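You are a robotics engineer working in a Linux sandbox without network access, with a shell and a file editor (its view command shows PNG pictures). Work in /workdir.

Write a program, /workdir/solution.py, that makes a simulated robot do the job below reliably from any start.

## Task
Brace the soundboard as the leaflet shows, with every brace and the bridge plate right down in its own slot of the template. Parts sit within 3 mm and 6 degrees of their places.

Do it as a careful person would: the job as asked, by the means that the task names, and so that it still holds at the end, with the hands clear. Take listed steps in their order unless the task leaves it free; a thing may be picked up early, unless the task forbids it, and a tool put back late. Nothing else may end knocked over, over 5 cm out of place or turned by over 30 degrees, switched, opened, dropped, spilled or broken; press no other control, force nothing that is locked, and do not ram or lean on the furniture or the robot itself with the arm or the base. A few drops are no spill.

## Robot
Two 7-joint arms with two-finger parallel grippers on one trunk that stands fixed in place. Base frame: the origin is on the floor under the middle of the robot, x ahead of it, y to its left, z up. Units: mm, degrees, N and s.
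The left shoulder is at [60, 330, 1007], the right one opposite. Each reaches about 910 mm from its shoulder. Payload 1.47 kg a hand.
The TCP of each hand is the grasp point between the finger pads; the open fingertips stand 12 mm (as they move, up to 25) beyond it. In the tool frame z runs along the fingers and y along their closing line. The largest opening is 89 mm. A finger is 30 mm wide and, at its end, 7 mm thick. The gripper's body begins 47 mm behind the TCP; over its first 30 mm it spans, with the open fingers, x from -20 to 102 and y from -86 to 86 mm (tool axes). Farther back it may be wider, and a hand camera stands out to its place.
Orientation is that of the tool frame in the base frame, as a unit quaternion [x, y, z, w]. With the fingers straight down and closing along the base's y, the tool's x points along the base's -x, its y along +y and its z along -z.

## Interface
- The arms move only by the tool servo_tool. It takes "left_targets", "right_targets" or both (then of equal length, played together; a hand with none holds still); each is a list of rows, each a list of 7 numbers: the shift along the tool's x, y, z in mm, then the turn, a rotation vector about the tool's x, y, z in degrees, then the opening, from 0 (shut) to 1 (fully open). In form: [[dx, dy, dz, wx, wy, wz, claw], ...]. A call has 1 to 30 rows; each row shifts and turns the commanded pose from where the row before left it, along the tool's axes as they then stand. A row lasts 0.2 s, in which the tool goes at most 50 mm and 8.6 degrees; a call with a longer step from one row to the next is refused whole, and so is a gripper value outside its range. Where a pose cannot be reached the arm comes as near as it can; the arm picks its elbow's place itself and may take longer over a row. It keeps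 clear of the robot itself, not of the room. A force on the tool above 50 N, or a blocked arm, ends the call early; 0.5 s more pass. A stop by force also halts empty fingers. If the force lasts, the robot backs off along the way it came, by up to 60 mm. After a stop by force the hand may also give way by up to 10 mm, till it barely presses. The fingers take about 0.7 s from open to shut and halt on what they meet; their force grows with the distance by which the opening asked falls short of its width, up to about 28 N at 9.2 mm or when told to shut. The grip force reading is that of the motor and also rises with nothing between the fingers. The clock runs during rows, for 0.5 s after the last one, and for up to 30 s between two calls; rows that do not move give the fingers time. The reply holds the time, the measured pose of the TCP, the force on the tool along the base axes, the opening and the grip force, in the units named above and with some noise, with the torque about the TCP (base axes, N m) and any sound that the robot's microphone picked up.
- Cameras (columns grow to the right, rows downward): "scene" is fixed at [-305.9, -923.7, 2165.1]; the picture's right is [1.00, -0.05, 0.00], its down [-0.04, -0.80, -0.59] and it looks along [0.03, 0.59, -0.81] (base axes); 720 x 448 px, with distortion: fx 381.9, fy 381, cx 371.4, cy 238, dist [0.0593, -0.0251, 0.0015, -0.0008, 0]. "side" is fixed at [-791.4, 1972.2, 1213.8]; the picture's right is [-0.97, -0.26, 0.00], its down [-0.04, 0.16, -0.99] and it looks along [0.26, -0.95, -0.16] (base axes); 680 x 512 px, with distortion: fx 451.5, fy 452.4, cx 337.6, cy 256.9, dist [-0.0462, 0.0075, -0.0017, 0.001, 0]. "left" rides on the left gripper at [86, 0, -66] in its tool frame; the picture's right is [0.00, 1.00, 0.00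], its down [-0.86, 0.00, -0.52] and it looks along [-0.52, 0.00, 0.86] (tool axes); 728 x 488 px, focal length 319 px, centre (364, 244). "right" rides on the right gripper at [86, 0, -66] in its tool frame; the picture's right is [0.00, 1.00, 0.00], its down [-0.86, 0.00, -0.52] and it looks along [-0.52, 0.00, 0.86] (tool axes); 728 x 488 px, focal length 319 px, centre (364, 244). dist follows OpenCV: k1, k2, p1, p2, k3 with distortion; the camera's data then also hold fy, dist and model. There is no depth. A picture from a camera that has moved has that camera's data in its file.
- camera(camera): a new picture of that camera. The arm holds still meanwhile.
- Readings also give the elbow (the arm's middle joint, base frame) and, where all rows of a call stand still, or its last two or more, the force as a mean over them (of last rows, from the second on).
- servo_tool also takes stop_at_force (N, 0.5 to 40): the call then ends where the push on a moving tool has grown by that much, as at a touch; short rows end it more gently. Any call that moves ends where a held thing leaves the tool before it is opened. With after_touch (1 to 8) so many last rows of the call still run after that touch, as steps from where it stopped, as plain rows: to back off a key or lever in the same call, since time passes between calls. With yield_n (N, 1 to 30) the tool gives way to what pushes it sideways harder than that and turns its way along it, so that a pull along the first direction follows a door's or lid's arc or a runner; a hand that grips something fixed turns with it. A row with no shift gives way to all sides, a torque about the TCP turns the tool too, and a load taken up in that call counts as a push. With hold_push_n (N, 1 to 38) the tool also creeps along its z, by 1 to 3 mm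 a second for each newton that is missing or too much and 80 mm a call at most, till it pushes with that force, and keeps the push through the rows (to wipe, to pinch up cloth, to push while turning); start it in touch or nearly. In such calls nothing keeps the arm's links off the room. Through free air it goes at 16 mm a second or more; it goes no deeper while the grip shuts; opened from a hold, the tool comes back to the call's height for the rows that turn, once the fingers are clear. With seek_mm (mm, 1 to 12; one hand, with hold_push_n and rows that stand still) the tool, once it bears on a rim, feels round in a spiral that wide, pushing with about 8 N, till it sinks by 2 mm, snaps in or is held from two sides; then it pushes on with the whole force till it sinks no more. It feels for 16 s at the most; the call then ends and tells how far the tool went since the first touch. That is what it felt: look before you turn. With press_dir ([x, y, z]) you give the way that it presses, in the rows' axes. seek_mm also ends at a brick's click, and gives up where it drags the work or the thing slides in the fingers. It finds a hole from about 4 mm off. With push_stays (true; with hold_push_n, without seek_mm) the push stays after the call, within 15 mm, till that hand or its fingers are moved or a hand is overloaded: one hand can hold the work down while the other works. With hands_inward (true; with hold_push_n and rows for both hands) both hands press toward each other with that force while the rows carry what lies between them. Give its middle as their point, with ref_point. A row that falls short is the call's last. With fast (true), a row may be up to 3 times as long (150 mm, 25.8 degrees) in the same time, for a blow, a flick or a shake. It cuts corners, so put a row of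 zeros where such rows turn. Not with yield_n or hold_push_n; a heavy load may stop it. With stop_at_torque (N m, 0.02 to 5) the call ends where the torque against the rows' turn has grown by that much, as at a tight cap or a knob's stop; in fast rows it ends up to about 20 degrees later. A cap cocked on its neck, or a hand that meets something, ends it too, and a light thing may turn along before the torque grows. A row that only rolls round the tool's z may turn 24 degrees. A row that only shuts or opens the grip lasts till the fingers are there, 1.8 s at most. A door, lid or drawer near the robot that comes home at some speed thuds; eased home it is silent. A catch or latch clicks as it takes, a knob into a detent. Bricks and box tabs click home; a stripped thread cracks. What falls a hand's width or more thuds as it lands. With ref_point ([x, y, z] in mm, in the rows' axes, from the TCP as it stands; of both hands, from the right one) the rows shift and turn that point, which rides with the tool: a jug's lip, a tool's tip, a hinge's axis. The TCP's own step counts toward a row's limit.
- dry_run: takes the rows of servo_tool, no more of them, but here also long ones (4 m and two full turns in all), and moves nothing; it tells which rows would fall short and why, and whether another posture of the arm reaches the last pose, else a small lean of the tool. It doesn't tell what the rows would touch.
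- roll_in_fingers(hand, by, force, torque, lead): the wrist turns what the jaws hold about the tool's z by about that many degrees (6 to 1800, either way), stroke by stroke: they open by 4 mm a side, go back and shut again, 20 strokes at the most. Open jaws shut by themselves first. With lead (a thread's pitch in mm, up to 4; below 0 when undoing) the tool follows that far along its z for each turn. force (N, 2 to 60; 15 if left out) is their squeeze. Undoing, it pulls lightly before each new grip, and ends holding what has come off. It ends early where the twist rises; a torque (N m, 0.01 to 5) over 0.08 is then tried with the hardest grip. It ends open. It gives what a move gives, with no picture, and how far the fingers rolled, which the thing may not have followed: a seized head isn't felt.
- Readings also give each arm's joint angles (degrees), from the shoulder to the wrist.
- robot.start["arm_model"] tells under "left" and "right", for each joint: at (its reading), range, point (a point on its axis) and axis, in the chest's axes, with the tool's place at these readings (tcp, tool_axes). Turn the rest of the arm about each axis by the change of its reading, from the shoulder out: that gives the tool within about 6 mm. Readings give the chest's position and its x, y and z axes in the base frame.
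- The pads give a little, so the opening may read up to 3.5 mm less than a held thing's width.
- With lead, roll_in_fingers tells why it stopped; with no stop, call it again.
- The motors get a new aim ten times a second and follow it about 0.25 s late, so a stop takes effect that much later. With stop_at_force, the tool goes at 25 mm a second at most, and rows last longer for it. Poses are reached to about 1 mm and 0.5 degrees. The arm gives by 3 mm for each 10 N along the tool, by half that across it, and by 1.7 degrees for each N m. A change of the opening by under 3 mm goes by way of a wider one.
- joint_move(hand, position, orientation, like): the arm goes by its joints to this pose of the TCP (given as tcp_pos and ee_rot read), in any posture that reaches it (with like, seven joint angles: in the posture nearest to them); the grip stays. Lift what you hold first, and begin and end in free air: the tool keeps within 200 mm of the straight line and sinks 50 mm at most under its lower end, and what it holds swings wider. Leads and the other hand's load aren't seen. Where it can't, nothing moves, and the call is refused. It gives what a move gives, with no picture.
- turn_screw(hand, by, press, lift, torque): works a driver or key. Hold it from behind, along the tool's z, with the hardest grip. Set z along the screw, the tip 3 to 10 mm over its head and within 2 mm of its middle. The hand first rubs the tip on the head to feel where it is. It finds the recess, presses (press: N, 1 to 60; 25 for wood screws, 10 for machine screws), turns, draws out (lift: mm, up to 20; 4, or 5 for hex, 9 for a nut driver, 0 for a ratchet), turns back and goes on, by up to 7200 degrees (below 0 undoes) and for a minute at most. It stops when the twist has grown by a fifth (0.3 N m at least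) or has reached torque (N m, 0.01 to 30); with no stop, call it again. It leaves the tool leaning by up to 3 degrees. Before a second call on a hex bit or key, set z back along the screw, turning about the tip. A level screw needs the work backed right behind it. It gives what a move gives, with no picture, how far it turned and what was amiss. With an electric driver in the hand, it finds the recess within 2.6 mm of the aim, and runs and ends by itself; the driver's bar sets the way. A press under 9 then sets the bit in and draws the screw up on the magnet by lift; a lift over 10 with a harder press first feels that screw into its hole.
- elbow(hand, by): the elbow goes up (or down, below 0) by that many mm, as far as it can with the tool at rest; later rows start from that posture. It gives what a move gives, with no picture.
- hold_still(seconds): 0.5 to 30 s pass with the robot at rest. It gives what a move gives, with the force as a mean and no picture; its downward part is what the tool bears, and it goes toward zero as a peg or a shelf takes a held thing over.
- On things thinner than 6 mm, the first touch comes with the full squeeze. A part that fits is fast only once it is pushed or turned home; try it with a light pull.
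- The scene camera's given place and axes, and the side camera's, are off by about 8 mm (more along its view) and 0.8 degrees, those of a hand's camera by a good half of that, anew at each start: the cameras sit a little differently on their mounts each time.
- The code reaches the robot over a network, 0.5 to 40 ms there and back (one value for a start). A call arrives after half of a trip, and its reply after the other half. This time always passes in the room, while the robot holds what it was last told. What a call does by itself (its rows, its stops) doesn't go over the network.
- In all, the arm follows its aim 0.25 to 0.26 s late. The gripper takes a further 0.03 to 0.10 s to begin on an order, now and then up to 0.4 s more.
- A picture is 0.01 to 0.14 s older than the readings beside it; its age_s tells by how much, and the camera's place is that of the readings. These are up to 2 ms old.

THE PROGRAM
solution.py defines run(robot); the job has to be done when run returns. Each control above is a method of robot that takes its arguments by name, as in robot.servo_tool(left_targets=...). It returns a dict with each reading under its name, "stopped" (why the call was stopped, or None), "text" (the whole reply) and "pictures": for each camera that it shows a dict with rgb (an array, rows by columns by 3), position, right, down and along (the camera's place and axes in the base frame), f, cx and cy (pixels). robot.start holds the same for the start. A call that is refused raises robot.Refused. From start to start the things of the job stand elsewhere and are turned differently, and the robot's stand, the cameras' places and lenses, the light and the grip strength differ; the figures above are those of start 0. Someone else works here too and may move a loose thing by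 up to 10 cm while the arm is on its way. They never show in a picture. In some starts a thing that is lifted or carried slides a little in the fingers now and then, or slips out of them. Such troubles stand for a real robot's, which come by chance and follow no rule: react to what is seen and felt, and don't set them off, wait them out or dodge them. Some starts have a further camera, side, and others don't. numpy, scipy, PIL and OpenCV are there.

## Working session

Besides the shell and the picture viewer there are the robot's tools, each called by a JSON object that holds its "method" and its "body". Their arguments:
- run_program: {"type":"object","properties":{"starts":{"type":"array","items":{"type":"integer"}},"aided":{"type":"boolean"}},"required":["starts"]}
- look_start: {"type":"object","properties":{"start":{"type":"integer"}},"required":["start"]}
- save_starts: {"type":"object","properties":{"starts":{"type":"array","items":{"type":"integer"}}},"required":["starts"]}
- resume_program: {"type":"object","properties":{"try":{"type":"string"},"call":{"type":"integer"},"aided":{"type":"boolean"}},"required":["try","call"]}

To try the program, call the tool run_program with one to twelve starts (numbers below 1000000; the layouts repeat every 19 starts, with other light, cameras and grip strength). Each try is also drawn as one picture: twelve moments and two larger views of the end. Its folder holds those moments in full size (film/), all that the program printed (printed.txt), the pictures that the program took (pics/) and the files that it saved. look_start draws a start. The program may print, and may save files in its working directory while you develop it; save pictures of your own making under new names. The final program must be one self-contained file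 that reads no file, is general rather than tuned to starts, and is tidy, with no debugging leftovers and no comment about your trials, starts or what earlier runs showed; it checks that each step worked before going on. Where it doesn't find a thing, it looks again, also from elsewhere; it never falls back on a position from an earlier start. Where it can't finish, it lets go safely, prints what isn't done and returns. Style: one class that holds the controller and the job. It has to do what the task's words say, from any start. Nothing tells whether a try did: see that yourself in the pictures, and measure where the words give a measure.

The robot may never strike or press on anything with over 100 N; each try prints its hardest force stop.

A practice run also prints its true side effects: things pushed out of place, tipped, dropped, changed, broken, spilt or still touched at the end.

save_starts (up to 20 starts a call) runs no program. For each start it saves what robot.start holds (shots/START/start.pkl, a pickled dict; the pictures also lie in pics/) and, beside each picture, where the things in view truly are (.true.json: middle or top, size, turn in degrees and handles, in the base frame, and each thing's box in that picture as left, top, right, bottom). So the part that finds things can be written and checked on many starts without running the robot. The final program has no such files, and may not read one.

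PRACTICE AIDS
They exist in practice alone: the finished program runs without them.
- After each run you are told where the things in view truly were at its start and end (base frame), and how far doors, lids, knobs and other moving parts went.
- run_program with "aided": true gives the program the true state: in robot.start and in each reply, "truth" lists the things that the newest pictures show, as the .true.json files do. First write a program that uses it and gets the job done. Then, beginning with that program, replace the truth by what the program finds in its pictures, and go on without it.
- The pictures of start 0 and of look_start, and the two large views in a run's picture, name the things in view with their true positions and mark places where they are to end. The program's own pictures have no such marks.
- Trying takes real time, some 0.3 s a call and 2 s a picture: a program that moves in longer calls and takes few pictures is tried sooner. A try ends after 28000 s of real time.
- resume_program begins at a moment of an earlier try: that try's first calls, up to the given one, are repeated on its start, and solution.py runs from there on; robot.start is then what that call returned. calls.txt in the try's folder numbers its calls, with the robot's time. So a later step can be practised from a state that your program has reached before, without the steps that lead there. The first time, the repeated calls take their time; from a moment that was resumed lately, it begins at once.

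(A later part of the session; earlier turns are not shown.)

```bash
cd /workdir && ls && wc -l core.py && sed -n 1,420p core.py
```

```text
ba0.npy
ba0.py
ba1.npy
ba1.py
boards.pkl
build.py
cams.pkl
cams2.pkl
col0.py
core.py
core_v1.py
dev.py
devtail.py
e1.py
e2.py
e3.py
ed.py
geo.py
jh.py
kin.py
lg.sh
lib0.py
meas0.py
meas1.py
meas2.py
mont.py
pics
pics.py
reach0.py
replay.py
runs
shots
solution.py
start0
t0.py
t1.py
t2.py
t3.py
t4.py
t5.py
v
vis.py
1101 core.py
"""Braces a guitar soundboard in the order of the leaflet.

Poses are 4x4 matrices in the template's frame: its origin is where the two long slots cross, on
the slots' floor, x points away from the robot and z up. A part's frame lies in the middle of its
underside, with x along it. Lengths are in mm, angles in degrees.
"""
import functools
import itertools
from types import SimpleNamespace as Record

import cv2
import numpy as np
from numpy.linalg import inv, norm
from scipy.optimize import least_squares
from scipy.spatial.transform import Rotation

NOTCHED, BRIDGING, PLATE = "notched brace", "bridging brace", "bridge plate"
# Length, width, height, length of the tapers and height of the ends.
SIZES = {
    NOTCHED: (356, 9, 16.7, 30, 9.8),
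    BRIDGING: (356, 9, 16.7, 30, 9.8),
    PLATE: (132, 40, 3, 40, 0),
    "long tone bar": (205, 8, 16, 12.3, 8.6),
    "short tone bar": (160, 8, 16, 12.3, 8.6),
    "finger brace": (74, 8, 16, 10.3, 8.8),
    "wide brace": (230, 13, 16, 12.5, 9.2),
    "stub brace": (50, 8, 16, 7, 8.9),
}
NOTCH_AT, NOTCH_WIDTH = 37.0, 10.0
# The template's slots in the leaflet's order: part, x, y, yaw.
SLOTS = [
    (NOTCHED, -26.15, 26.15, -45),
    (BRIDGING, 26.15, 26.15, -135),
    (PLATE, 0, 63, 0),
    ("long tone bar", -7.36, 147.59, 158.55),
    ("short tone bar", 43.47, 179.25, 158.55),
    ("finger brace", 90.6, 21.47, 155.17),
    ("finger brace", -90.6, 21.47, -155.17),
    ("wide brace", 0, -163.16, 0),
    ("stub brace", 125.68, 72.52, 155.17),
    ("stub brace", -125.68, 72.52, -155.17),
    ("stub brace", 64.05, -119.1, 90),
    ("stub brace", -64.05, -119.1, 90),
]
# Heights above the slots' floor.
BENCH, REST, BOARD, SLOT_WALL, TEMPLATE = -21.0, -7.0, -3.0, 3.25, 4.6
BOARD_X, BOARD_Y = (-196, 196), (-249, 268.5)
LEAFLET_X = 215
# Shifts along and across a slot at which a part that stays high is tried again.
PROBES = [(-0.8, 0), (0.8, 0), (0, -0.8), (0, 0.8), (-1.6, 0), (1.6, 0), (0, -1.5), (0, 1.5), (-2.6, 0), (2.6, 0),
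          (-3.6, 0), (3.6, 0)]
CARRY_HEIGHT, HANDOVER_HEIGHT, SWING_HEIGHT = 36, 75, 135

HANDS = {"left": 1, "right": -1}
FULL_OPENING = 89.0
FINGER_HALF_WIDTH, FINGER_THICKNESS = 15.0, 7.0
WRIST_TO_TCP, WRIST_OFFSET, MIN_STRETCH, MAX_STRETCH = 247.0, 76.0, 300.0, 638.0
CAMERA_MOUNT = np.array([[0, -0.8563, -0.5165, 86], [1, 0, 0, 0], [0, -0.5165, 0.8563, -66], [0, 0, 0, 1]])


def pose(at=(0, 0, 0), yaw=0, pitch=0, roll=0):
    matrix = np.eye(4)
    matrix[:3, :3] = Rotation.from_euler("ZYX", [yaw, pitch, roll], degrees=True).as_matrix()
    matrix[:3, 3] = at
    return matrix


def twist(vector):
    """The pose for a shift followed by a rotation vector."""
    matrix = np.eye(4)
    matrix[:3, :3] = cv2.Rodrigues(np.radians(np.asarray(vector[3:], float)))[0]
    matrix[:3, 3] = vector[:3]
    return matrix


def untwist(matrix):
    return np.r_[matrix[:3, 3], Rotation.from_matrix(matrix[:3, :3]).as_rotvec(degrees=True)]


def apply(matrix, points):
    return np.asarray(points, float) @ matrix[:3, :3].T + matrix[:3, 3]


def raised(matrix, by):
    return pose((0, 0, by)) @ matrix


def at_least(matrix, height):
    return raised(matrix, max(0, height - matrix[2, 3]))


def wrap(angle):
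    return (angle + 180) % 360 - 180


def bearing(vector):
    return np.degrees(np.arctan2(vector[1], vector[0]))


def tool_pose(at, heading, tilt=0):
    """Fingers down with the camera toward the heading; a positive tilt lifts the camera's side."""
    return pose(at, heading, -tilt, 180)


def heading_of(tool):
    return wrap(bearing(tool[:2, 1]) + 90)


def fingertip(opening):
    """How far the fingertips stand beyond the TCP."""
    return np.sqrt(55 ** 2 - (opening - 18) ** 2 / 4) - 30


def project(view, points):
    """Pixels of points given in the camera's frame."""
    return view.centre + view.f * points[..., :2] / np.maximum(points[..., 2:], 1)


def sample(image, pixels, outside=0.0):
    pixels = pixels.astype(np.float32)
    return cv2.remap(image, pixels[..., 0], pixels[..., 1], cv2.INTER_LINEAR, borderValue=outside)


def grid(xs, ys, z):
    x, y = np.meshgrid(xs, ys)
    return np.stack([x, y, np.full(x.shape, float(z))], -1)


def plan_outline(kind, margin=0.0):
    """A part's outline from above, counterclockwise."""
    length, width, _, taper, _ = SIZES[kind]
    x, y = length / 2 + margin, width / 2 + margin
    if kind == PLATE:
        return np.array([(taper - x + 0.6 * margin, -y), (x - taper - 0.6 * margin, -y),
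                         (x + 1.4 * margin, y), (-x - 1.4 * margin, y)])
    return np.array([(-x, -y), (x, -y), (x, y), (-x, y)])


def draw_outline(image, kind, at, margin, value):
    """Fills a part's outline in a plan with 2 mm to the pixel and the origin in its middle."""
    ring = apply(at, np.c_[plan_outline(kind, margin), np.zeros(4)])[:, :2]
    cv2.fillPoly(image, [np.int32((ring / 2 + np.array(image.shape[::-1]) // 2) * 16)], value, shift=4)


def quarter_turns(at):
    """By how many quarter turns about its length a part is off upright."""
    return round(np.degrees(np.arctan2(at[2, 1], at[2, 2])) / 90) % 4


def underside(kind, quarters):
    """The frame of the face that a part lies on after so many quarter turns, and its width and height then."""
    width, height = SIZES[kind][1:3]
    across, tall = (height, width) if quarters % 2 else (width, height)
    return pose((0, 0, height / 2), roll=-90 * quarters) @ pose((0, 0, -tall / 2)), across, tall


def distance_to(part, points):
    """How far points are from a part's bounding box."""
    size = np.array(SIZES[part.kind][:3])
    return norm(np.maximum(np.abs(apply(inv(part.pose), points) - (0, 0, size[2] / 2)) - size / 2, 0), axis=-1)


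def distance_to_board(points):
    low, high = np.array([BOARD_X, BOARD_Y, (BENCH, BOARD)]).T
    return norm(points - np.clip(points, low, high), axis=-1)


def on_board(points):
    return distance_to_board(np.asarray(points) * (1, 1, 0) + (0, 0, BOARD)) == 0


def spread(start, end, spacing, inset):
    length = norm(end - start)
    inset = min(inset, length / 3)
    steps = np.linspace(inset, length - inset, int(np.clip(length / spacing, 3, 100))) / length
    return start + steps[:, None] * (end - start)


@functools.lru_cache(None)
def solid_edges(kind):
    """Points on a part's edges, the edges' directions and the normals of the two faces at each."""
    length, width, height, taper, end = SIZES[kind]
    if kind == PLATE:
        ring, depth = np.c_[plan_outline(kind), np.zeros(4)], np.array([0.0, 0, height])
    else:
        x = length / 2
        profile = [(-x, 0), (x, 0), (x, end), (x - taper, height), (taper - x, height), (-x, end)]
        ring, depth = np.array([(u, width / 2, h) for u, h in profile]), np.array([0.0, -width, 0])
    cap, following = depth / norm(depth), np.roll(ring, -1, 0)
    sides = np.cross(following - ring, cap)
    sides /= norm(sides, axis=1, keepdims=True)
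    rows = []
    for a, b, side, before in zip(ring, following, sides, np.roll(sides, 1, 0)):
        for start, stop, faces in ((a, b, (side, -cap)), (a + depth, b + depth, (side, cap)),
                                   (a, a + depth, (side, before))):
            rows += [(p, (stop - start) / norm(stop - start), *faces) for p in spread(start, stop, 3, 2)]
    return np.array(rows).transpose(1, 0, 2)


def outline_edges(kind, eye, up):
    """A part's outline as seen from eye: points, directions along and directions outward."""
    points, along, first, second = solid_edges(kind)
    keep = (((eye - points) * first).sum(1) > 0) != (((eye - points) * second).sum(1) > 0)
    return points[keep], along[keep], (first + second)[keep]


def top_edges(kind, eye, up):
    """The rims of a part's upward faces, which are lit best."""
    points, along, first, second = solid_edges(kind)
    swap = (second @ up > first @ up)[:, None]
    upper, lower = np.where(swap, second, first), np.where(swap, first, second)
    sight = (eye - points) / norm(eye - points, axis=1, keepdims=True)
    keep = (upper @ up > 0.6) & ((upper - lower) @ up > 0.5) & ((sight * upper).sum(1) > 0.25)
    outward = lower - upper * (lower * upper).sum(1, keepdims=True)
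    return points[keep], along[keep], outward[keep]


@functools.lru_cache(None)
def slot_rims():
    rows = []
    for kind, x, y, yaw in SLOTS:
        ring = apply(pose((x, y, 0), yaw), np.c_[plan_outline(kind, 0.5), np.zeros(4)])
        for a, b in zip(ring, np.roll(ring, -1, 0)):
            along = (b - a) / norm(b - a)
            rows += [(p, along, np.cross(along, (0, 0, 1))) for p in spread(a, b, 5, 4) if norm(p) > 16]
    return np.array(rows).transpose(1, 0, 2)


def slot_edges(eye, up):
    """Where the slots' floor ends for the eye: under a near wall's top, at a far wall's foot."""
    points, along, outward = slot_rims()
    slant = ((eye - points) * outward).sum(1) / eye[2]
    points = points + np.outer(slant > 0, (0, 0, SLOT_WALL))
    keep = (slant < 0.9) & (slant > -1.2)
    return points[keep], along[keep], outward[keep]


def cues_for(kind, at):
    """The edges by which a part is recognised, each with the signal that falls off across them."""
    outline, top = functools.partial(outline_edges, kind), functools.partial(top_edges, kind)
    ends = apply(at, [(SIZES[kind][0] * share, 0, 0) for share in (-0.5, 0, 0.5)])
    return [(outline, "purple") if kind == PLATE else (top, "pale")] + [(outline, "warm")] * (not on_board(ends).any())


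def trace(view, image, to_camera, edges, reach):
    """Seeks across each model edge, within reach mm, the place where the image falls off most."""
    points, along, outward = edges
    local = apply(to_camera, points)
    pixels = project(view, local)
    seen = (local[:, 2] > 25) & (sample(view.clear, pixels[None])[0] > 0.99) if len(points) else []
    if not np.any(seen):
        return None
    points, pixels, scale = points[seen], pixels[seen], view.f / local[seen, 2]
    tangent = project(view, apply(to_camera, points + along[seen])) - pixels
    tangent /= norm(tangent, axis=1, keepdims=True) + 1e-9
    normal = tangent[:, ::-1] * (1, -1)
    away = project(view, apply(to_camera, points + outward[seen])) - pixels
    normal *= np.sign((normal * away).sum(1, keepdims=True))
    span = np.maximum(reach * scale, 1.8)
    offsets = span[:, None] * np.linspace(-1, 1, 33)
    line = pixels[:, None] + offsets[..., None] * normal[:, None]
    fall = sum(sample(image, line + (k * tangent - normal)[:, None])
               - sample(image, line + (k * tangent + normal)[:, None]) for k in (-1, 0, 1)) / 3
    peak, rows = fall.argmax(1), np.arange(len(fall))
    found = (peak > 0) & (peak < 32) & (fall.max(1) > 0.04)
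    peak = np.clip(peak, 1, 31)
    a, b, c = (fall[rows, peak + k] for k in (-1, 0, 1))
    offset = offsets[rows, peak] + span / 32 * np.clip((a - c) / np.minimum(a - 2 * b + c, -1e-6), -1, 1)
    return Record(view=view, points=points, normal=normal, scale=scale, found=found, offset=offset,
                  pixels=pixels + offset[:, None] * normal)


def fit_edges(cues, guess, views, freedom, reaches=(3, 1.5, 1)):
    """Moves a model till its edges lie on those of the pictures.

    freedom says how far each of the pose's six components may be off. Gives the pose, the share
    of the best cue's points in view that the pictures bear out, and the number of such points.
    """
    freedom = np.asarray(freedom, float)
    free, change = freedom > 0, np.zeros(6)

    def traces(model, signal, reach):
        placed = guess @ twist(change)
        for view in views:
            to_camera = inv(view.camera) @ placed
            edges = model(inv(to_camera)[:3, 3], placed[2, :3])
            result = trace(view, getattr(view, signal), to_camera, edges, reach)
            if result:
                yield result

    def residuals(values, seen, softness):
        change[free] = values
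        placed = guess @ twist(change)
        errors = [((project(t.view, apply(inv(t.view.camera) @ placed, t.points)) - t.pixels)
                   * t.normal).sum(1)[t.found] / softness for t in seen]
        return np.concatenate(errors + [values / freedom[free]])

    for reach in reaches:
        arguments = ([t for cue in cues for t in traces(*cue, reach)], 0.25 + 0.15 * reach)
        change[free] = least_squares(residuals, change[free], args=arguments, loss="soft_l1", max_nfev=12).x
    verdicts = [[good for t in traces(*cue, 1.5) for good in t.found & (np.abs(t.offset) < 0.6 + 0.35 * t.scale)]
                for cue in cues]
    return Record(pose=guess @ twist(change), support=max(sum(v) / max(len(v), 1) for v in verdicts),
                  count=int(max(map(sum, verdicts))))


def opened(mask, size):
    return cv2.morphologyEx(mask.astype(np.uint8), cv2.MORPH_OPEN, np.ones((size, size)))


def blobs(mask, places):
    """The places of each patch of a mask; patches a notch's width apart count as one."""
    count, labels = cv2.connectedComponents(cv2.dilate(mask, np.ones((15, 15))))
    return [places[(labels == label) & (mask > 0)] for label in range(1, count)]


def bars(points):
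    """Splits points of a plan into straight bars and yields each one's pose, length and width."""
    turns = np.radians(np.arange(0, 180))
    while len(points) > 120:
        across = points @ np.array([-np.sin(turns), np.cos(turns)])
        low = across.min(0)
        counts = [np.convolve(np.bincount(column.astype(int), minlength=9), np.ones(9), "valid")
                  for column in (across - low).T]
        best = int(np.argmax([c.max() for c in counts]))
        member = np.abs(across[:, best] - low[best] - counts[best].argmax() - 4.5) < 6
        for _ in range(3):
            centre = points[member].mean(0)
            axes = np.linalg.svd(points[member] - centre, full_matrices=False)[2]
            u, v = ((points - centre) @ axes.T).T
            inside = np.sort(u[np.abs(v) < 4])
            run, bridged = (max(np.split(inside, np.flatnonzero(np.diff(inside) > gap) + 1), key=len)
                            for gap in (3, NOTCH_WIDTH + 5))
            if abs(np.ptp(bridged) - SIZES[BRIDGING][0]) < 10:
                run = bridged
            member = (np.abs(v) < 11) & (u >= run[0] - 2) & (u <= run[-1] + 2)
        length = run[-1] - run[0] + 1
        yield centre + axes[0] * (run[0] + run[-1]) / 2, bearing(axes[0]), length, member.sum() / length
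        points = points[~member]


def best_matches(plan, kind, count):
    """The places where a plan, with 2 mm to the pixel, looks most like a part: column, row and yaw."""
    yaws = np.arange(0, 360, 6) if kind == PLATE else np.arange(0, 180, 2)
    scores = []
    for yaw in yaws:
        pattern = np.zeros((SIZES[kind][0] // 4 * 2 + 31,) * 2, np.float32)
        for margin, value in ((13, -0.3), (5, 0), (0, 1)):
            draw_outline(pattern, kind, pose(yaw=yaw), margin, value)
        scores.append(cv2.filter2D(plan, -1, pattern / pattern.clip(0).sum(), borderType=cv2.BORDER_CONSTANT))
    score, turn = np.max(scores, 0), np.argmax(scores, 0)
    for _ in range(count):
        _, best, _, (u, v) = cv2.minMaxLoc(score)
        if best > 0.15:
            dbg("match", best, u, v, yaws[turn[v, u]])  # dbg
            yield u, v, yaws[turn[v, u]]
        cv2.circle(score, (u, v), 6 + SIZES[kind][0] // 12, 0, -1)


class Bracer:
    """Finds the template and the parts with the hand cameras and sets each part into its slot."""

    def __init__(self, robot):
        self.robot = robot
        self.readings = dict(robot.start)
        self.opening = {hand: FULL_OPENING for hand in HANDS}
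        self.mount = {hand: CAMERA_MOUNT.copy() for hand in HANDS}
        self.shoulder = {hand: np.add(robot.start["chest position"], robot.start["arm_model"][hand]["point"][0])
                         for hand in HANDS}
        self.template = {hand: np.eye(4) for hand in HANDS}
        self.aim = {hand: self.measured(hand) for hand in HANDS}
        self.parked = set()
        self.loose = []
        self.placed = []
        self.failed = []

    # ---- Moving ----

    def measured(self, hand):
        """The tool's pose in the base frame."""
        matrix = np.eye(4)
        matrix[:3, :3] = Rotation.from_quat(self.readings[hand + "_ee_rot"]).as_matrix()
        matrix[:3, 3] = self.readings[hand + "_tcp_pos"]
        return matrix

    def tool(self, hand):
        return inv(self.template[hand]) @ self.measured(hand)

    def azimuth(self, hand, target):
        return bearing(target[:3, 3] - self.shoulder[hand])

    def strain(self, hand, tool):
        """How far the arm stretches and the wrist rolls for a pose of the tool."""
        target = self.template[hand] @ tool
        wrist = target[:3, 3] - WRIST_TO_TCP * target[:3, 2] - self.shoulder[hand]
        axial = wrist @ target[:3, 2]
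        stretch = np.hypot(axial, np.sqrt(wrist @ wrist - axial ** 2) - WRIST_OFFSET)
        return stretch, abs(wrap(heading_of(target) - self.azimuth(hand, target)))

    def rows(self, hand, targets, step, turn, level):
        """Rows that take the tool through the targets without passing the wrist's end stop.

        With level, the tool swings about the vertical, as a held part needs; else about its own axis.
        """
        here = self.aim[hand]
        facing = self.azimuth(hand, here) + HANDS[hand] * self.readings[hand + "_joint angles"][6]
        heading = facing + wrap(heading_of(here) - facing)
        rows = []
        for target in targets:
            start, target = here, self.template[hand] @ target
            azimuth = self.azimuth(hand, target)
            swing = wrap(heading_of(target) - heading)
            if abs(heading + swing - azimuth) > 190:
                swing -= 360 * np.sign(heading + swing - azimuth)
            lean = untwist(inv(start) @ pose(yaw=-swing) @ target if level else target @ pose(yaw=swing) @ inv(start))[3:]
            shift = target[:3, 3] - start[:3, 3]
            count = int(np.ceil(max(norm(shift) / step, (abs(swing) + norm(lean)) / turn, 1)))
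            for share in np.arange(1, count + 1) / count:
                leaning = twist(np.r_[0, 0, 0, share * lean])
                there = pose(yaw=share * swing) @ start @ leaning if level else leaning @ start @ pose(yaw=-share * swing)
```

```bash
cd /workdir && sed -n 420,780p core.py
```

```text
                there = pose(yaw=share * swing) @ start @ leaning if level else leaning @ start @ pose(yaw=-share * swing)
                there[:3, 3] = start[:3, 3] + share * shift
                rows.append([*map(float, untwist(inv(here) @ there)), self.opening[hand] / FULL_OPENING])
                here = there
            heading += swing
        return rows

    def servo(self, hand, rows, **options):
        """Plays rows and keeps track of the commanded pose; tells whether they ran to their end."""
        for first in range(0, len(rows), 30):
            batch = rows[first:first + 30]
            self.readings.update(self.robot.servo_tool(**{hand + "_targets": batch}, **options))
            path = list(itertools.accumulate([twist(row[:6]) for row in batch], np.matmul, initial=self.aim[hand]))
            actual = self.measured(hand)
            if self.readings["stopped"]:
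                line = [a @ twist(share * np.array(row[:6])) for a, row in zip(path, batch) for share in np.linspace(0, 1, 9)]
                path.append(min(line, key=lambda point: norm(point[:3, 3] - actual[:3, 3])))
            error = untwist(inv(path[-1]) @ actual)
            short = "out of reach" in self.readings["text"]
            astray = short or norm(error[:3]) > 7 or norm(error[3:]) > 3
            if astray: dbg("ASTRAY", error, [l for l in self.readings["text"].split("\n") if "reach" in l], self.readings[hand + "_joint angles"])  # dbg
            self.aim[hand] = actual if astray else path[-1] @ twist(error * (0 if options else 0.35))
            if self.readings["stopped"] or astray:
                return False
        return True

    def move(self, hand, *targets, opening=None, step=40.0, turn=8.0, **options):
        """Takes the tool through the targets; tells whether it got to the last one."""
        if opening is not None:
            self.opening[hand] = opening
        self.parked.discard(hand)
        through = self.servo(hand, self.rows(hand, targets, step, turn, self.opening[hand] == 0), **options)
        error = untwist(inv(targets[-1]) @ self.tool(hand))  # dbg
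        dbg("move", hand, P(self.tool(hand)), "err", error, "F", self.readings[hand + "_force"], "w", self.readings[hand + "_gripper_width"], "q7", self.readings[hand + "_joint angles"][6], "t", self.readings["time_s"], (self.readings["stopped"] or "")[:60])  # dbg
        return through

    def settle_arm(self, hand, target):
        """Takes the tool up and, by the joints, over a pose, into a posture with the elbow up."""
        if self.tool(hand)[2, 3] < SWING_HEIGHT - 5:
            self.move(hand, at_least(self.tool(hand), SWING_HEIGHT), step=25)
        goal = self.template[hand] @ at_least(target, SWING_HEIGHT)
        azimuth = self.azimuth(hand, goal)
        like = [-HANDS[hand] * azimuth, 25, -10, 90, 5, 65, HANDS[hand] * wrap(heading_of(goal) - azimuth)]
        try:
            self.readings.update(self.robot.joint_move(
                hand=hand, position=goal[:3, 3].tolist(), like=[float(angle) for angle in like],
                orientation=Rotation.from_matrix(goal[:3, :3]).as_quat().tolist()))
        except self.robot.Refused as why:
            dbg("REFUSED", str(why))  # dbg
            return
        dbg("joint move", hand, untwist(inv(goal) @ self.measured(hand)), self.readings[hand + "_joint angles"], self.readings["time_s"], self.readings["stopped"])  # dbg
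        self.aim[hand] = self.measured(hand)

    def set_fingers(self, hand, opening):
        self.opening[hand] = opening
        self.readings.update(self.robot.servo_tool(**{hand + "_targets": [[0, 0, 0, 0, 0, 0, opening / FULL_OPENING]] * 2}))

    def reachable(self, hand, *targets):
        """Tells whether the arm, from its present posture, can carry a part through the targets."""
        text = self.robot.dry_run(**{hand + "_targets": self.rows(hand, targets, 60, 25, True)[:30]})["text"]
        if "fall short" in text: dbg("dry", text)  # dbg
        return "fall short" not in text

    def park(self, hand):
        """Takes an arm up and aside, out of the other one's way."""
        if hand not in self.parked:
            aside = tool_pose(self.shoulder[hand] + (430, 280 * HANDS[hand], 10), 0)
            self.travel(hand, inv(self.template[hand]) @ aside)
            self.parked.add(hand)

    def use(self, hand):
        for other in HANDS:
            if other != hand:
                self.park(other)

    def travel(self, hand, target, opening=FULL_OPENING):
        """Takes the empty hand to a pose, clear above everything that lies on the bench."""
        for attempt in range(2):
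            if attempt or abs(self.readings[hand + "_joint angles"][2]) > 50:
                self.settle_arm(hand, target)
            stops = [at_least(end, 75) for end in (self.tool(hand), target) if end[2, 3] < 70]
            if self.move(hand, *stops, target, opening=opening):
                return True
        return False

    # ---- Seeing ----

    def view_of(self, hand, picture):
        """Prepares a picture of a hand camera: its pose, what the gripper hides, and its signals."""
        rgb = cv2.GaussianBlur(picture["rgb"].astype(np.float32), (0, 0), 0.6) + 1
        red, green, blue = cv2.split(rgb)
        white = np.percentile(rgb.max(2), 97)
        ratio = red / blue
        purple = cv2.GaussianBlur((red + blue - 2 * green) / rgb.mean(2), (0, 0), 0.8)
        mat = (ratio < 0.78) & (blue > 0.3 * white)
        bench, tint = (np.median(ratio[mat]), np.median(purple[mat])) if mat.sum() > 3000 else (0.6, 0.05)
        view = Record(hand=hand, rgb=rgb, f=picture["f"], centre=np.array([picture["cx"], picture["cy"]], float),
                      measured=self.measured(hand), camera=self.tool(hand) @ self.mount[hand],
                      pale=rgb.min(2) / white, warm=(red - bench * blue) / white * 1.5,
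                      wood=ratio / bench - 1, purple=purple - tint, tone=cv2.GaussianBlur(blue / green, (0, 0), 0.8))
        clear = np.zeros(red.shape, np.uint8)
        clear[5:450, 5:-5] = 1
        gap = self.readings[hand + "_gripper_width"]
        tip, half = fingertip(gap), gap / 2
        for side in (-1, 1):
            for sections in ([(half, tip), (half + 8, tip), (half + 15, tip - 18), (half + 16, tip - 45), (half, tip - 45)],
                             [(half + 22, tip - 38), (half - 1, tip - 38), (8, -50), (62, -50)]):
                corners = [(x, side * y, z) for y, z in sections for x in (-16, 16)]
                pixels = project(view, apply(inv(self.mount[hand]), corners))
                cv2.fillConvexPoly(clear, cv2.convexHull(pixels.astype(np.int32)), 0)
        view.clear = cv2.erode(clear, np.ones((9, 9))).astype(np.float32)
        return view

    def picture(self, hand):
        self.readings.update(self.robot.hold_still(seconds=0.5))
        self.readings.update(self.robot.camera(camera=hand))
        view = self.view_of(hand, self.readings["pictures"][hand])
        view.n = dbg_picture(view)  # dbg
        return view

    def viewpoint(self, hand, spot, heading, distance, tilt=0, aside=0):
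        """A tool pose that shows the spot in the clear part of the picture, leaning as far as reach demands."""
        tool = tool_pose((0, 0, 0), heading, tilt)
        tool[:3, 3] = spot - tool[:3, :3] @ apply(self.mount[hand], (aside, -0.22 * distance, distance))
        outward = bearing(spot - apply(inv(self.template[hand]), self.shoulder[hand]))
        for lean in range(0, 55, 5):
            leaning = pose(spot, outward, -lean) @ inv(pose(spot, outward)) @ tool
            lowest = apply(leaning, [(x, y, 25) for x in (-15, 15) for y in (-50, 50)])[:, 2].min()
            leaning = raised(leaning, max(0, 40 - lowest))
            if self.strain(hand, leaning)[0] < MAX_STRETCH - 10:
                break
        return leaning

    def look(self, hand, spot, heading, distance, tilt=0, aside=0):
        self.use(hand)
        self.travel(hand, self.viewpoint(hand, np.asarray(spot, float), heading, distance, tilt, aside))
        return self.picture(hand)

    def match_template(self, view):
        """The best match of the slot pattern in a picture, as a score and a pose in the base frame."""
        xs, ys = np.arange(100, 1150, 2.0), np.arange(-700, 700, 2.0)
        to_camera = inv(view.measured @ self.mount[view.hand])
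        best = (0, None)
        for height in self.shoulder[view.hand][2] - np.arange(200, 320, 15):
            local = apply(to_camera, grid(xs, ys, height))
            plan = sample(view.pale, project(view, local), 0.4)
            plan -= cv2.GaussianBlur(plan, (0, 0), 5)
            for yaw in range(-21, 22, 3):
                pattern = np.zeros((241, 201), np.float32)
                for kind, x, y, turn in SLOTS:
                    draw_outline(pattern, kind, pose(yaw=yaw) @ pose((x, y, 0), turn), 0, 1)
                pattern -= cv2.GaussianBlur(pattern, (0, 0), 5)
                _, score, _, (u, v) = cv2.minMaxLoc(cv2.matchTemplate(plan, pattern, cv2.TM_CCORR_NORMED))
                if score > best[0]:
                    best = (score, pose((xs[u + 100], ys[v + 120], height), yaw))
        return best

    def find_template(self):
        """Finds the template in the first pictures, or else from other places."""
        def views():
            for hand in HANDS:
                yield self.view_of(hand, self.robot.start["pictures"][hand])
            for hand, across in itertools.product(HANDS, (250, 450)):
                self.use(hand)
                self.move(hand, tool_pose(self.shoulder[hand] + (400, -across * HANDS[hand], 40), 0, 45))
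                yield self.picture(hand)

        for view in views():
            score, guess = self.match_template(view)
            if guess is not None:
                fit = fit_edges([(slot_edges, "pale")], guess, [view], (15, 15, 15, 1, 1, 3), (8, 4, 2, 1.5))
                dbg("template", view.hand, score, P(guess), P(fit.pose), fit.support, fit.count)  # dbg
                if fit.support > 0.6 and fit.count > 200:
                    self.template = {hand: pose(fit.pose[:3, 3], bearing(fit.pose[:2, 0])) for hand in HANDS}
                    return
        raise RuntimeError("the template was not found")

    def calibrate(self, hand):
        """Works out how a camera sits on its hand, and where the template lies for that arm."""
        side, first, shots = HANDS[hand], self.template[hand], []

        def residuals(values):
            mount, template = CAMERA_MOUNT @ twist(values[:6]), first @ twist(values[6:])
            errors = [(project(view, apply(inv(view.measured @ mount) @ template, points)) - pixels).ravel()
                      for view, points, pixels in shots]
            return np.concatenate(errors + [values / (6, 6, 6, 0.6, 0.6, 0.6, 15, 15, 15, 0.1, 0.1, 2)])

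        for x, y, heading, distance, tilt in ((-20, 20, -90 * side, 290, 0), (-30, 50 * side, -90 * side, 170, -12),
                                              (-20, 30 * side, 0, 220, 30), (-50, 50 * side, 0, 170, 0),
                                              (-30, 50 * side, 90 * side, 170, 0), (-20, 20, 90 * side, 250, 25)):
            view = self.look(hand, (x, y, 0), heading, distance, tilt)
            fit = fit_edges([(slot_edges, "pale")], np.eye(4), [view], (10, 10, 10, 1, 1, 1), (16, 8, 4, 2, 1))
            dbg("calib view", view.n, untwist(fit.pose), fit.support, fit.count)  # dbg
            if fit.support > 0.6 and fit.count > 120:
                to_camera = inv(view.camera) @ fit.pose
                points = trace(view, view.pale, to_camera, slot_edges(inv(to_camera)[:3, 3], None), 1).points[::8]
                shots.append((view, points, project(view, apply(to_camera, points))))
                result = least_squares(residuals, np.zeros(12), loss="soft_l1")
                self.mount[hand], self.template[hand] = CAMERA_MOUNT @ twist(result.x[:6]), first @ twist(result.x[6:])
                dbg("calib", hand, result.x, "rms", np.sqrt(np.mean(result.fun[:-12] ** 2)), P(self.template[hand]))  # dbg
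        if len(shots) < 4:
            raise RuntimeError(f"the {hand} camera could not be calibrated")

    @staticmethod
    def plan_map(views, signal, xs, ys, heights):
        """What each view shows at each place of a plan, at each of the heights; masked where it is hidden."""
        layers = []
        for view, height in itertools.product(views, heights):
            local = apply(inv(view.camera), grid(xs, ys, height))
            pixels = project(view, local)
            hidden = (sample(view.clear, pixels) < 0.99) | (local[..., 2] < 25)
            layers.append(np.ma.array(sample(getattr(view, signal), pixels), mask=hidden))
        return np.ma.stack(layers)

    @staticmethod
    def refine(part, views, reach=3):
        """Fits a loose part to pictures, keeping its height and its slope."""
        vertical = np.abs(part.pose[2, :3]) > 0.7
        freedom = np.r_[reach * ~vertical, 3 * vertical]
        return fit_edges(cues_for(part.kind, part.pose), part.pose, views, freedom, (reach, reach / 2, 1.5, 1))

    @staticmethod
    def read_notch(part, views, kinds):
        """Tells the two long braces and their ends apart by where the side face is broken."""
        scores = {}
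        for kind, end in itertools.product(kinds, (1, -1)):
            contrasts, heights = [], (11, 13, 15) if kind == NOTCHED else (1, 3, 5)
            for view in views:
                to_camera = inv(view.camera) @ part.pose
                eye = inv(to_camera)[:3, 3]
                if abs(eye[1]) < 0.2 * eye[2]:
                    continue
                points = [[(end * NOTCH_AT + u + k, np.sign(eye[1]) * 4.5, h) for h in heights for k in (-2, 0, 2)]
                          for u in (-12, 0, 12)]
                pixels = project(view, apply(to_camera, points))
                if sample(view.clear, pixels).min() > 0.99:
                    before, middle, after = sample(view.rgb, pixels)
                    contrasts.append(min(norm(middle - other, axis=1).mean() for other in (before, after)))
            scores[kind, end] = np.mean(contrasts) if contrasts else 0
        dbg("notch", scores)  # dbg
        part.kind, end = max(scores, key=scores.get)
        part.pose = part.pose @ pose(yaw=0 if end > 0 else 180)

    def survey(self, hand):
        """Looks over the bench on a hand's side of the board and lists the parts there."""
        side = HANDS[hand]
        edge = BOARD_Y[side > 0]
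        views = [self.look(hand, (10, edge + side * out, BENCH), heading * side, 320)
                 for out, heading in ((70, 90), (230, 90), (260, -90), (90, -90))]
        self.loose = [part for part in self.loose if side * (part.pose[1, 3] - edge) < 0]
        xs, ys = np.arange(BOARD_X[0] - 80.0, 380), edge + side * np.arange(3.0, 480)
        places = grid(xs, ys, 0)[..., :2]
        level = self.plan_map(views, "wood", xs, ys, (BENCH + 1, BENCH + 7.5))
        mat = np.zeros(places.shape[:2], np.uint8)
        cv2.fillConvexPoly(mat, cv2.convexHull(cv2.findNonZero(opened((level.min(0) < 0.2).filled(False), 25))), 1)
        wood = (level.min(0) > 0.45).filled(False) & (cv2.erode(mat, np.ones((7, 7))) > 0)
        plate = ((self.plan_map(views, "purple", xs, ys, (REST + 3,)).mean(0) > 0.04)
                 & (self.plan_map(views, "wood", xs, ys, (REST + 3,)).min(0) > 0.45)).filled(False)
        dbg_image("survey", np.dstack([wood * 255, plate * 255, mat * 80]))  # dbg
        for points in blobs(opened(plate, 9) & mat, places):
            if 2200 < len(points) < 4800:
                centre = points.mean(0)
                yaw = bearing(np.linalg.svd(points - centre, full_matrices=False)[2][0])
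                guesses = [Record(kind=PLATE, pose=pose((*centre, REST), yaw + turn) @ pose((0, -2.5, 0))) for turn in (0, 180)]
                fit = max((self.refine(guess, views, 6) for guess in guesses), key=lambda f: f.support)
                dbg("plate", len(points), P(fit.pose), fit.support, fit.count)  # dbg
                if fit.support > 0.45:
                    self.loose.append(Record(kind=PLATE, pose=fit.pose, views=views))
        wood &= cv2.dilate(opened(wood, 23), np.ones((7, 7))) == 0
        for points in blobs(opened(wood, 3), places):
            for centre, yaw, length, width in bars(points):
                kind = min((k for k in SIZES if k != PLATE), key=lambda k: abs(SIZES[k][0] - length))
                if abs(SIZES[kind][0] - length) > 12:
                    dbg("bar?", centre, yaw, length, width)  # dbg
                    continue
                part = Record(kind=kind, pose=pose((*centre, BENCH), yaw), views=views)
                fit = self.refine(part, views, 4)
                part.pose = fit.pose
                if kind == NOTCHED:
                    self.read_notch(part, views, (NOTCHED, BRIDGING))
                dbg("bar", part.kind, centre, yaw, length, width, P(part.pose), fit.support, fit.count)  # dbg
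                if fit.support > 0.65:
                    self.loose.append(part)

    def views_around(self, spot, distance):
        """Four pictures of a spot from four sides."""
        hand = "left" if apply(self.template["left"], spot)[1] > 0 else "right"
        return [self.look(hand, spot, heading, distance, aside=side * 0.3 * distance)
                for heading, side in ((90, 1), (90, -1), (-90, 1), (-90, -1))]

    def matter(self, kind, views, xs, ys, heights):
        """For each height and place of a plan, whether all views show a part's colour there and no known part."""
        for view in views:
            tones = self.plan_map([view], "tone", np.arange(*BOARD_X, 8), np.arange(*BOARD_Y, 8), [0]).compressed()
            ground = np.median(tones) if len(tones) > 200 else 0
            own = view.purple > 0.04 if kind == PLATE else (view.pale > 0.52) & (view.tone > ground + 0.045)
            view.match = (own & (view.wood > 0.45)).astype(np.float32)
        layers = []
        for height in heights:
            places, votes = grid(xs, ys, height), self.plan_map(views, "match", xs, ys, [height])
            free = ~on_board(places) | (height > (BOARD if kind == PLATE else TEMPLATE))
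            for part in self.loose + self.placed:
                free &= distance_to(part, places) > 3
            layers.append(votes.min(0).filled(0) * (votes.count(0) > 1) * free)
        return np.float32(layers)

    def search(self, kind, spot):
        """Looks for a part that lies in any way near a spot, and lists it; tells whether it was found."""
        length = SIZES[kind][0]
        views = self.views_around(np.array([spot[0], spot[1], -5]), 230 + length / 4)
        xs, ys = (middle + np.arange(-150 - length / 2, 150 + length / 2, 2) for middle in spot[:2])
        heights = np.arange(BENCH + 3, 44, 2.5)
        matter = self.matter(kind, views, xs, ys, heights)
        dbg_image("search", matter.max(0) * 255)  # dbg
        layer, row, column = np.nonzero(matter > 0.5)
        points = np.c_[xs[column], ys[row], heights[layer]]
        fits = []
        for u, v, yaw in best_matches(cv2.GaussianBlur(matter.max(0), (0, 0), 1), kind, 3):
            along, across, height = apply(inv(pose((xs[u], ys[v], 0), yaw)), points).T
            member = (np.abs(along) < 0.45 * length) & (np.abs(across) < SIZES[kind][1] / 2 + 4)
            if member.sum() < 20:
                continue
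            slope, middle = np.polyfit(along[member], height[member], 1)
            for quarters, up in itertools.product((0,) if kind == PLATE else range(4), (-2, 3)):
                frame, _, tall = underside(kind, quarters)
                guess = (pose((xs[u], ys[v], middle + up), yaw, -np.degrees(np.arctan(slope)))
                         @ pose((0, 0, -tall)) @ inv(frame))
                fit = fit_edges(cues_for(kind, guess), guess, views, (5, 5, 5, 8, 4, 4), (6, 3, 1.5, 1))
                centre = apply(fit.pose, (0, 0, SIZES[kind][2] / 2))
                dbg("   guess", quarters, P(guess), P(fit.pose), fit.support, fit.count)  # dbg
                if centre[2] - tall / 2 > (BOARD if on_board(centre) else BENCH) - 3 and fit.count > length / 2:
                    fits.append(fit)
        best = max(fits, key=lambda f: f.support, default=None)
        dbg_truth(self, views[0].hand, None, kind)  # dbg
        if best is None or best.support < 0.6:
            dbg("NOT FOUND", kind, spot)  # dbg
            return False
        part = Record(kind=kind, pose=best.pose, views=views)
        if kind in (NOTCHED, BRIDGING):
            self.read_notch(part, views, [kind])
        dbg("FOUND", kind, P(part.pose), "centre", apply(part.pose, (0, 0, SIZES[kind][2] / 2)), best.support, best.count, [v.n for v in views])  # dbg
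        self.loose.append(part)
        return True

    def search_everywhere(self, kind):
        for hand in HANDS:
            self.survey(hand)
        spots = itertools.product((0, -330, 350, -170, 170, -470, 490), (-80, 80))
        return any(part.kind == kind for part in self.loose) or any(self.search(kind, (x, y)) for y, x in spots)

    @staticmethod
    def seated(kind, slot, views):
        """Tells whether the pictures show a part right down in its slot."""
        flat = kind == PLATE
        fit = fit_edges(cues_for(kind, slot), slot, views, (2, 2, 2, 0, 2, 2))
        ends = apply(inv(slot) @ fit.pose, [(SIZES[kind][0] * share, 0, 0) for share in (-0.5, 0.5)])
        dbg("seated?", kind, [v.n for v in views], untwist(inv(slot) @ fit.pose), "ends", ends[:, 2], fit.support, fit.count)  # dbg
        return (fit.support > (0.65 if flat else 0.8) and fit.count > 30 and abs(ends[:, 0].mean()) < 2.4
                and np.abs(ends[:, 1]).max() < 2 and ends[:, 2].max() < (4.2 if flat else 1.8))

    # ---- Planning ----
```

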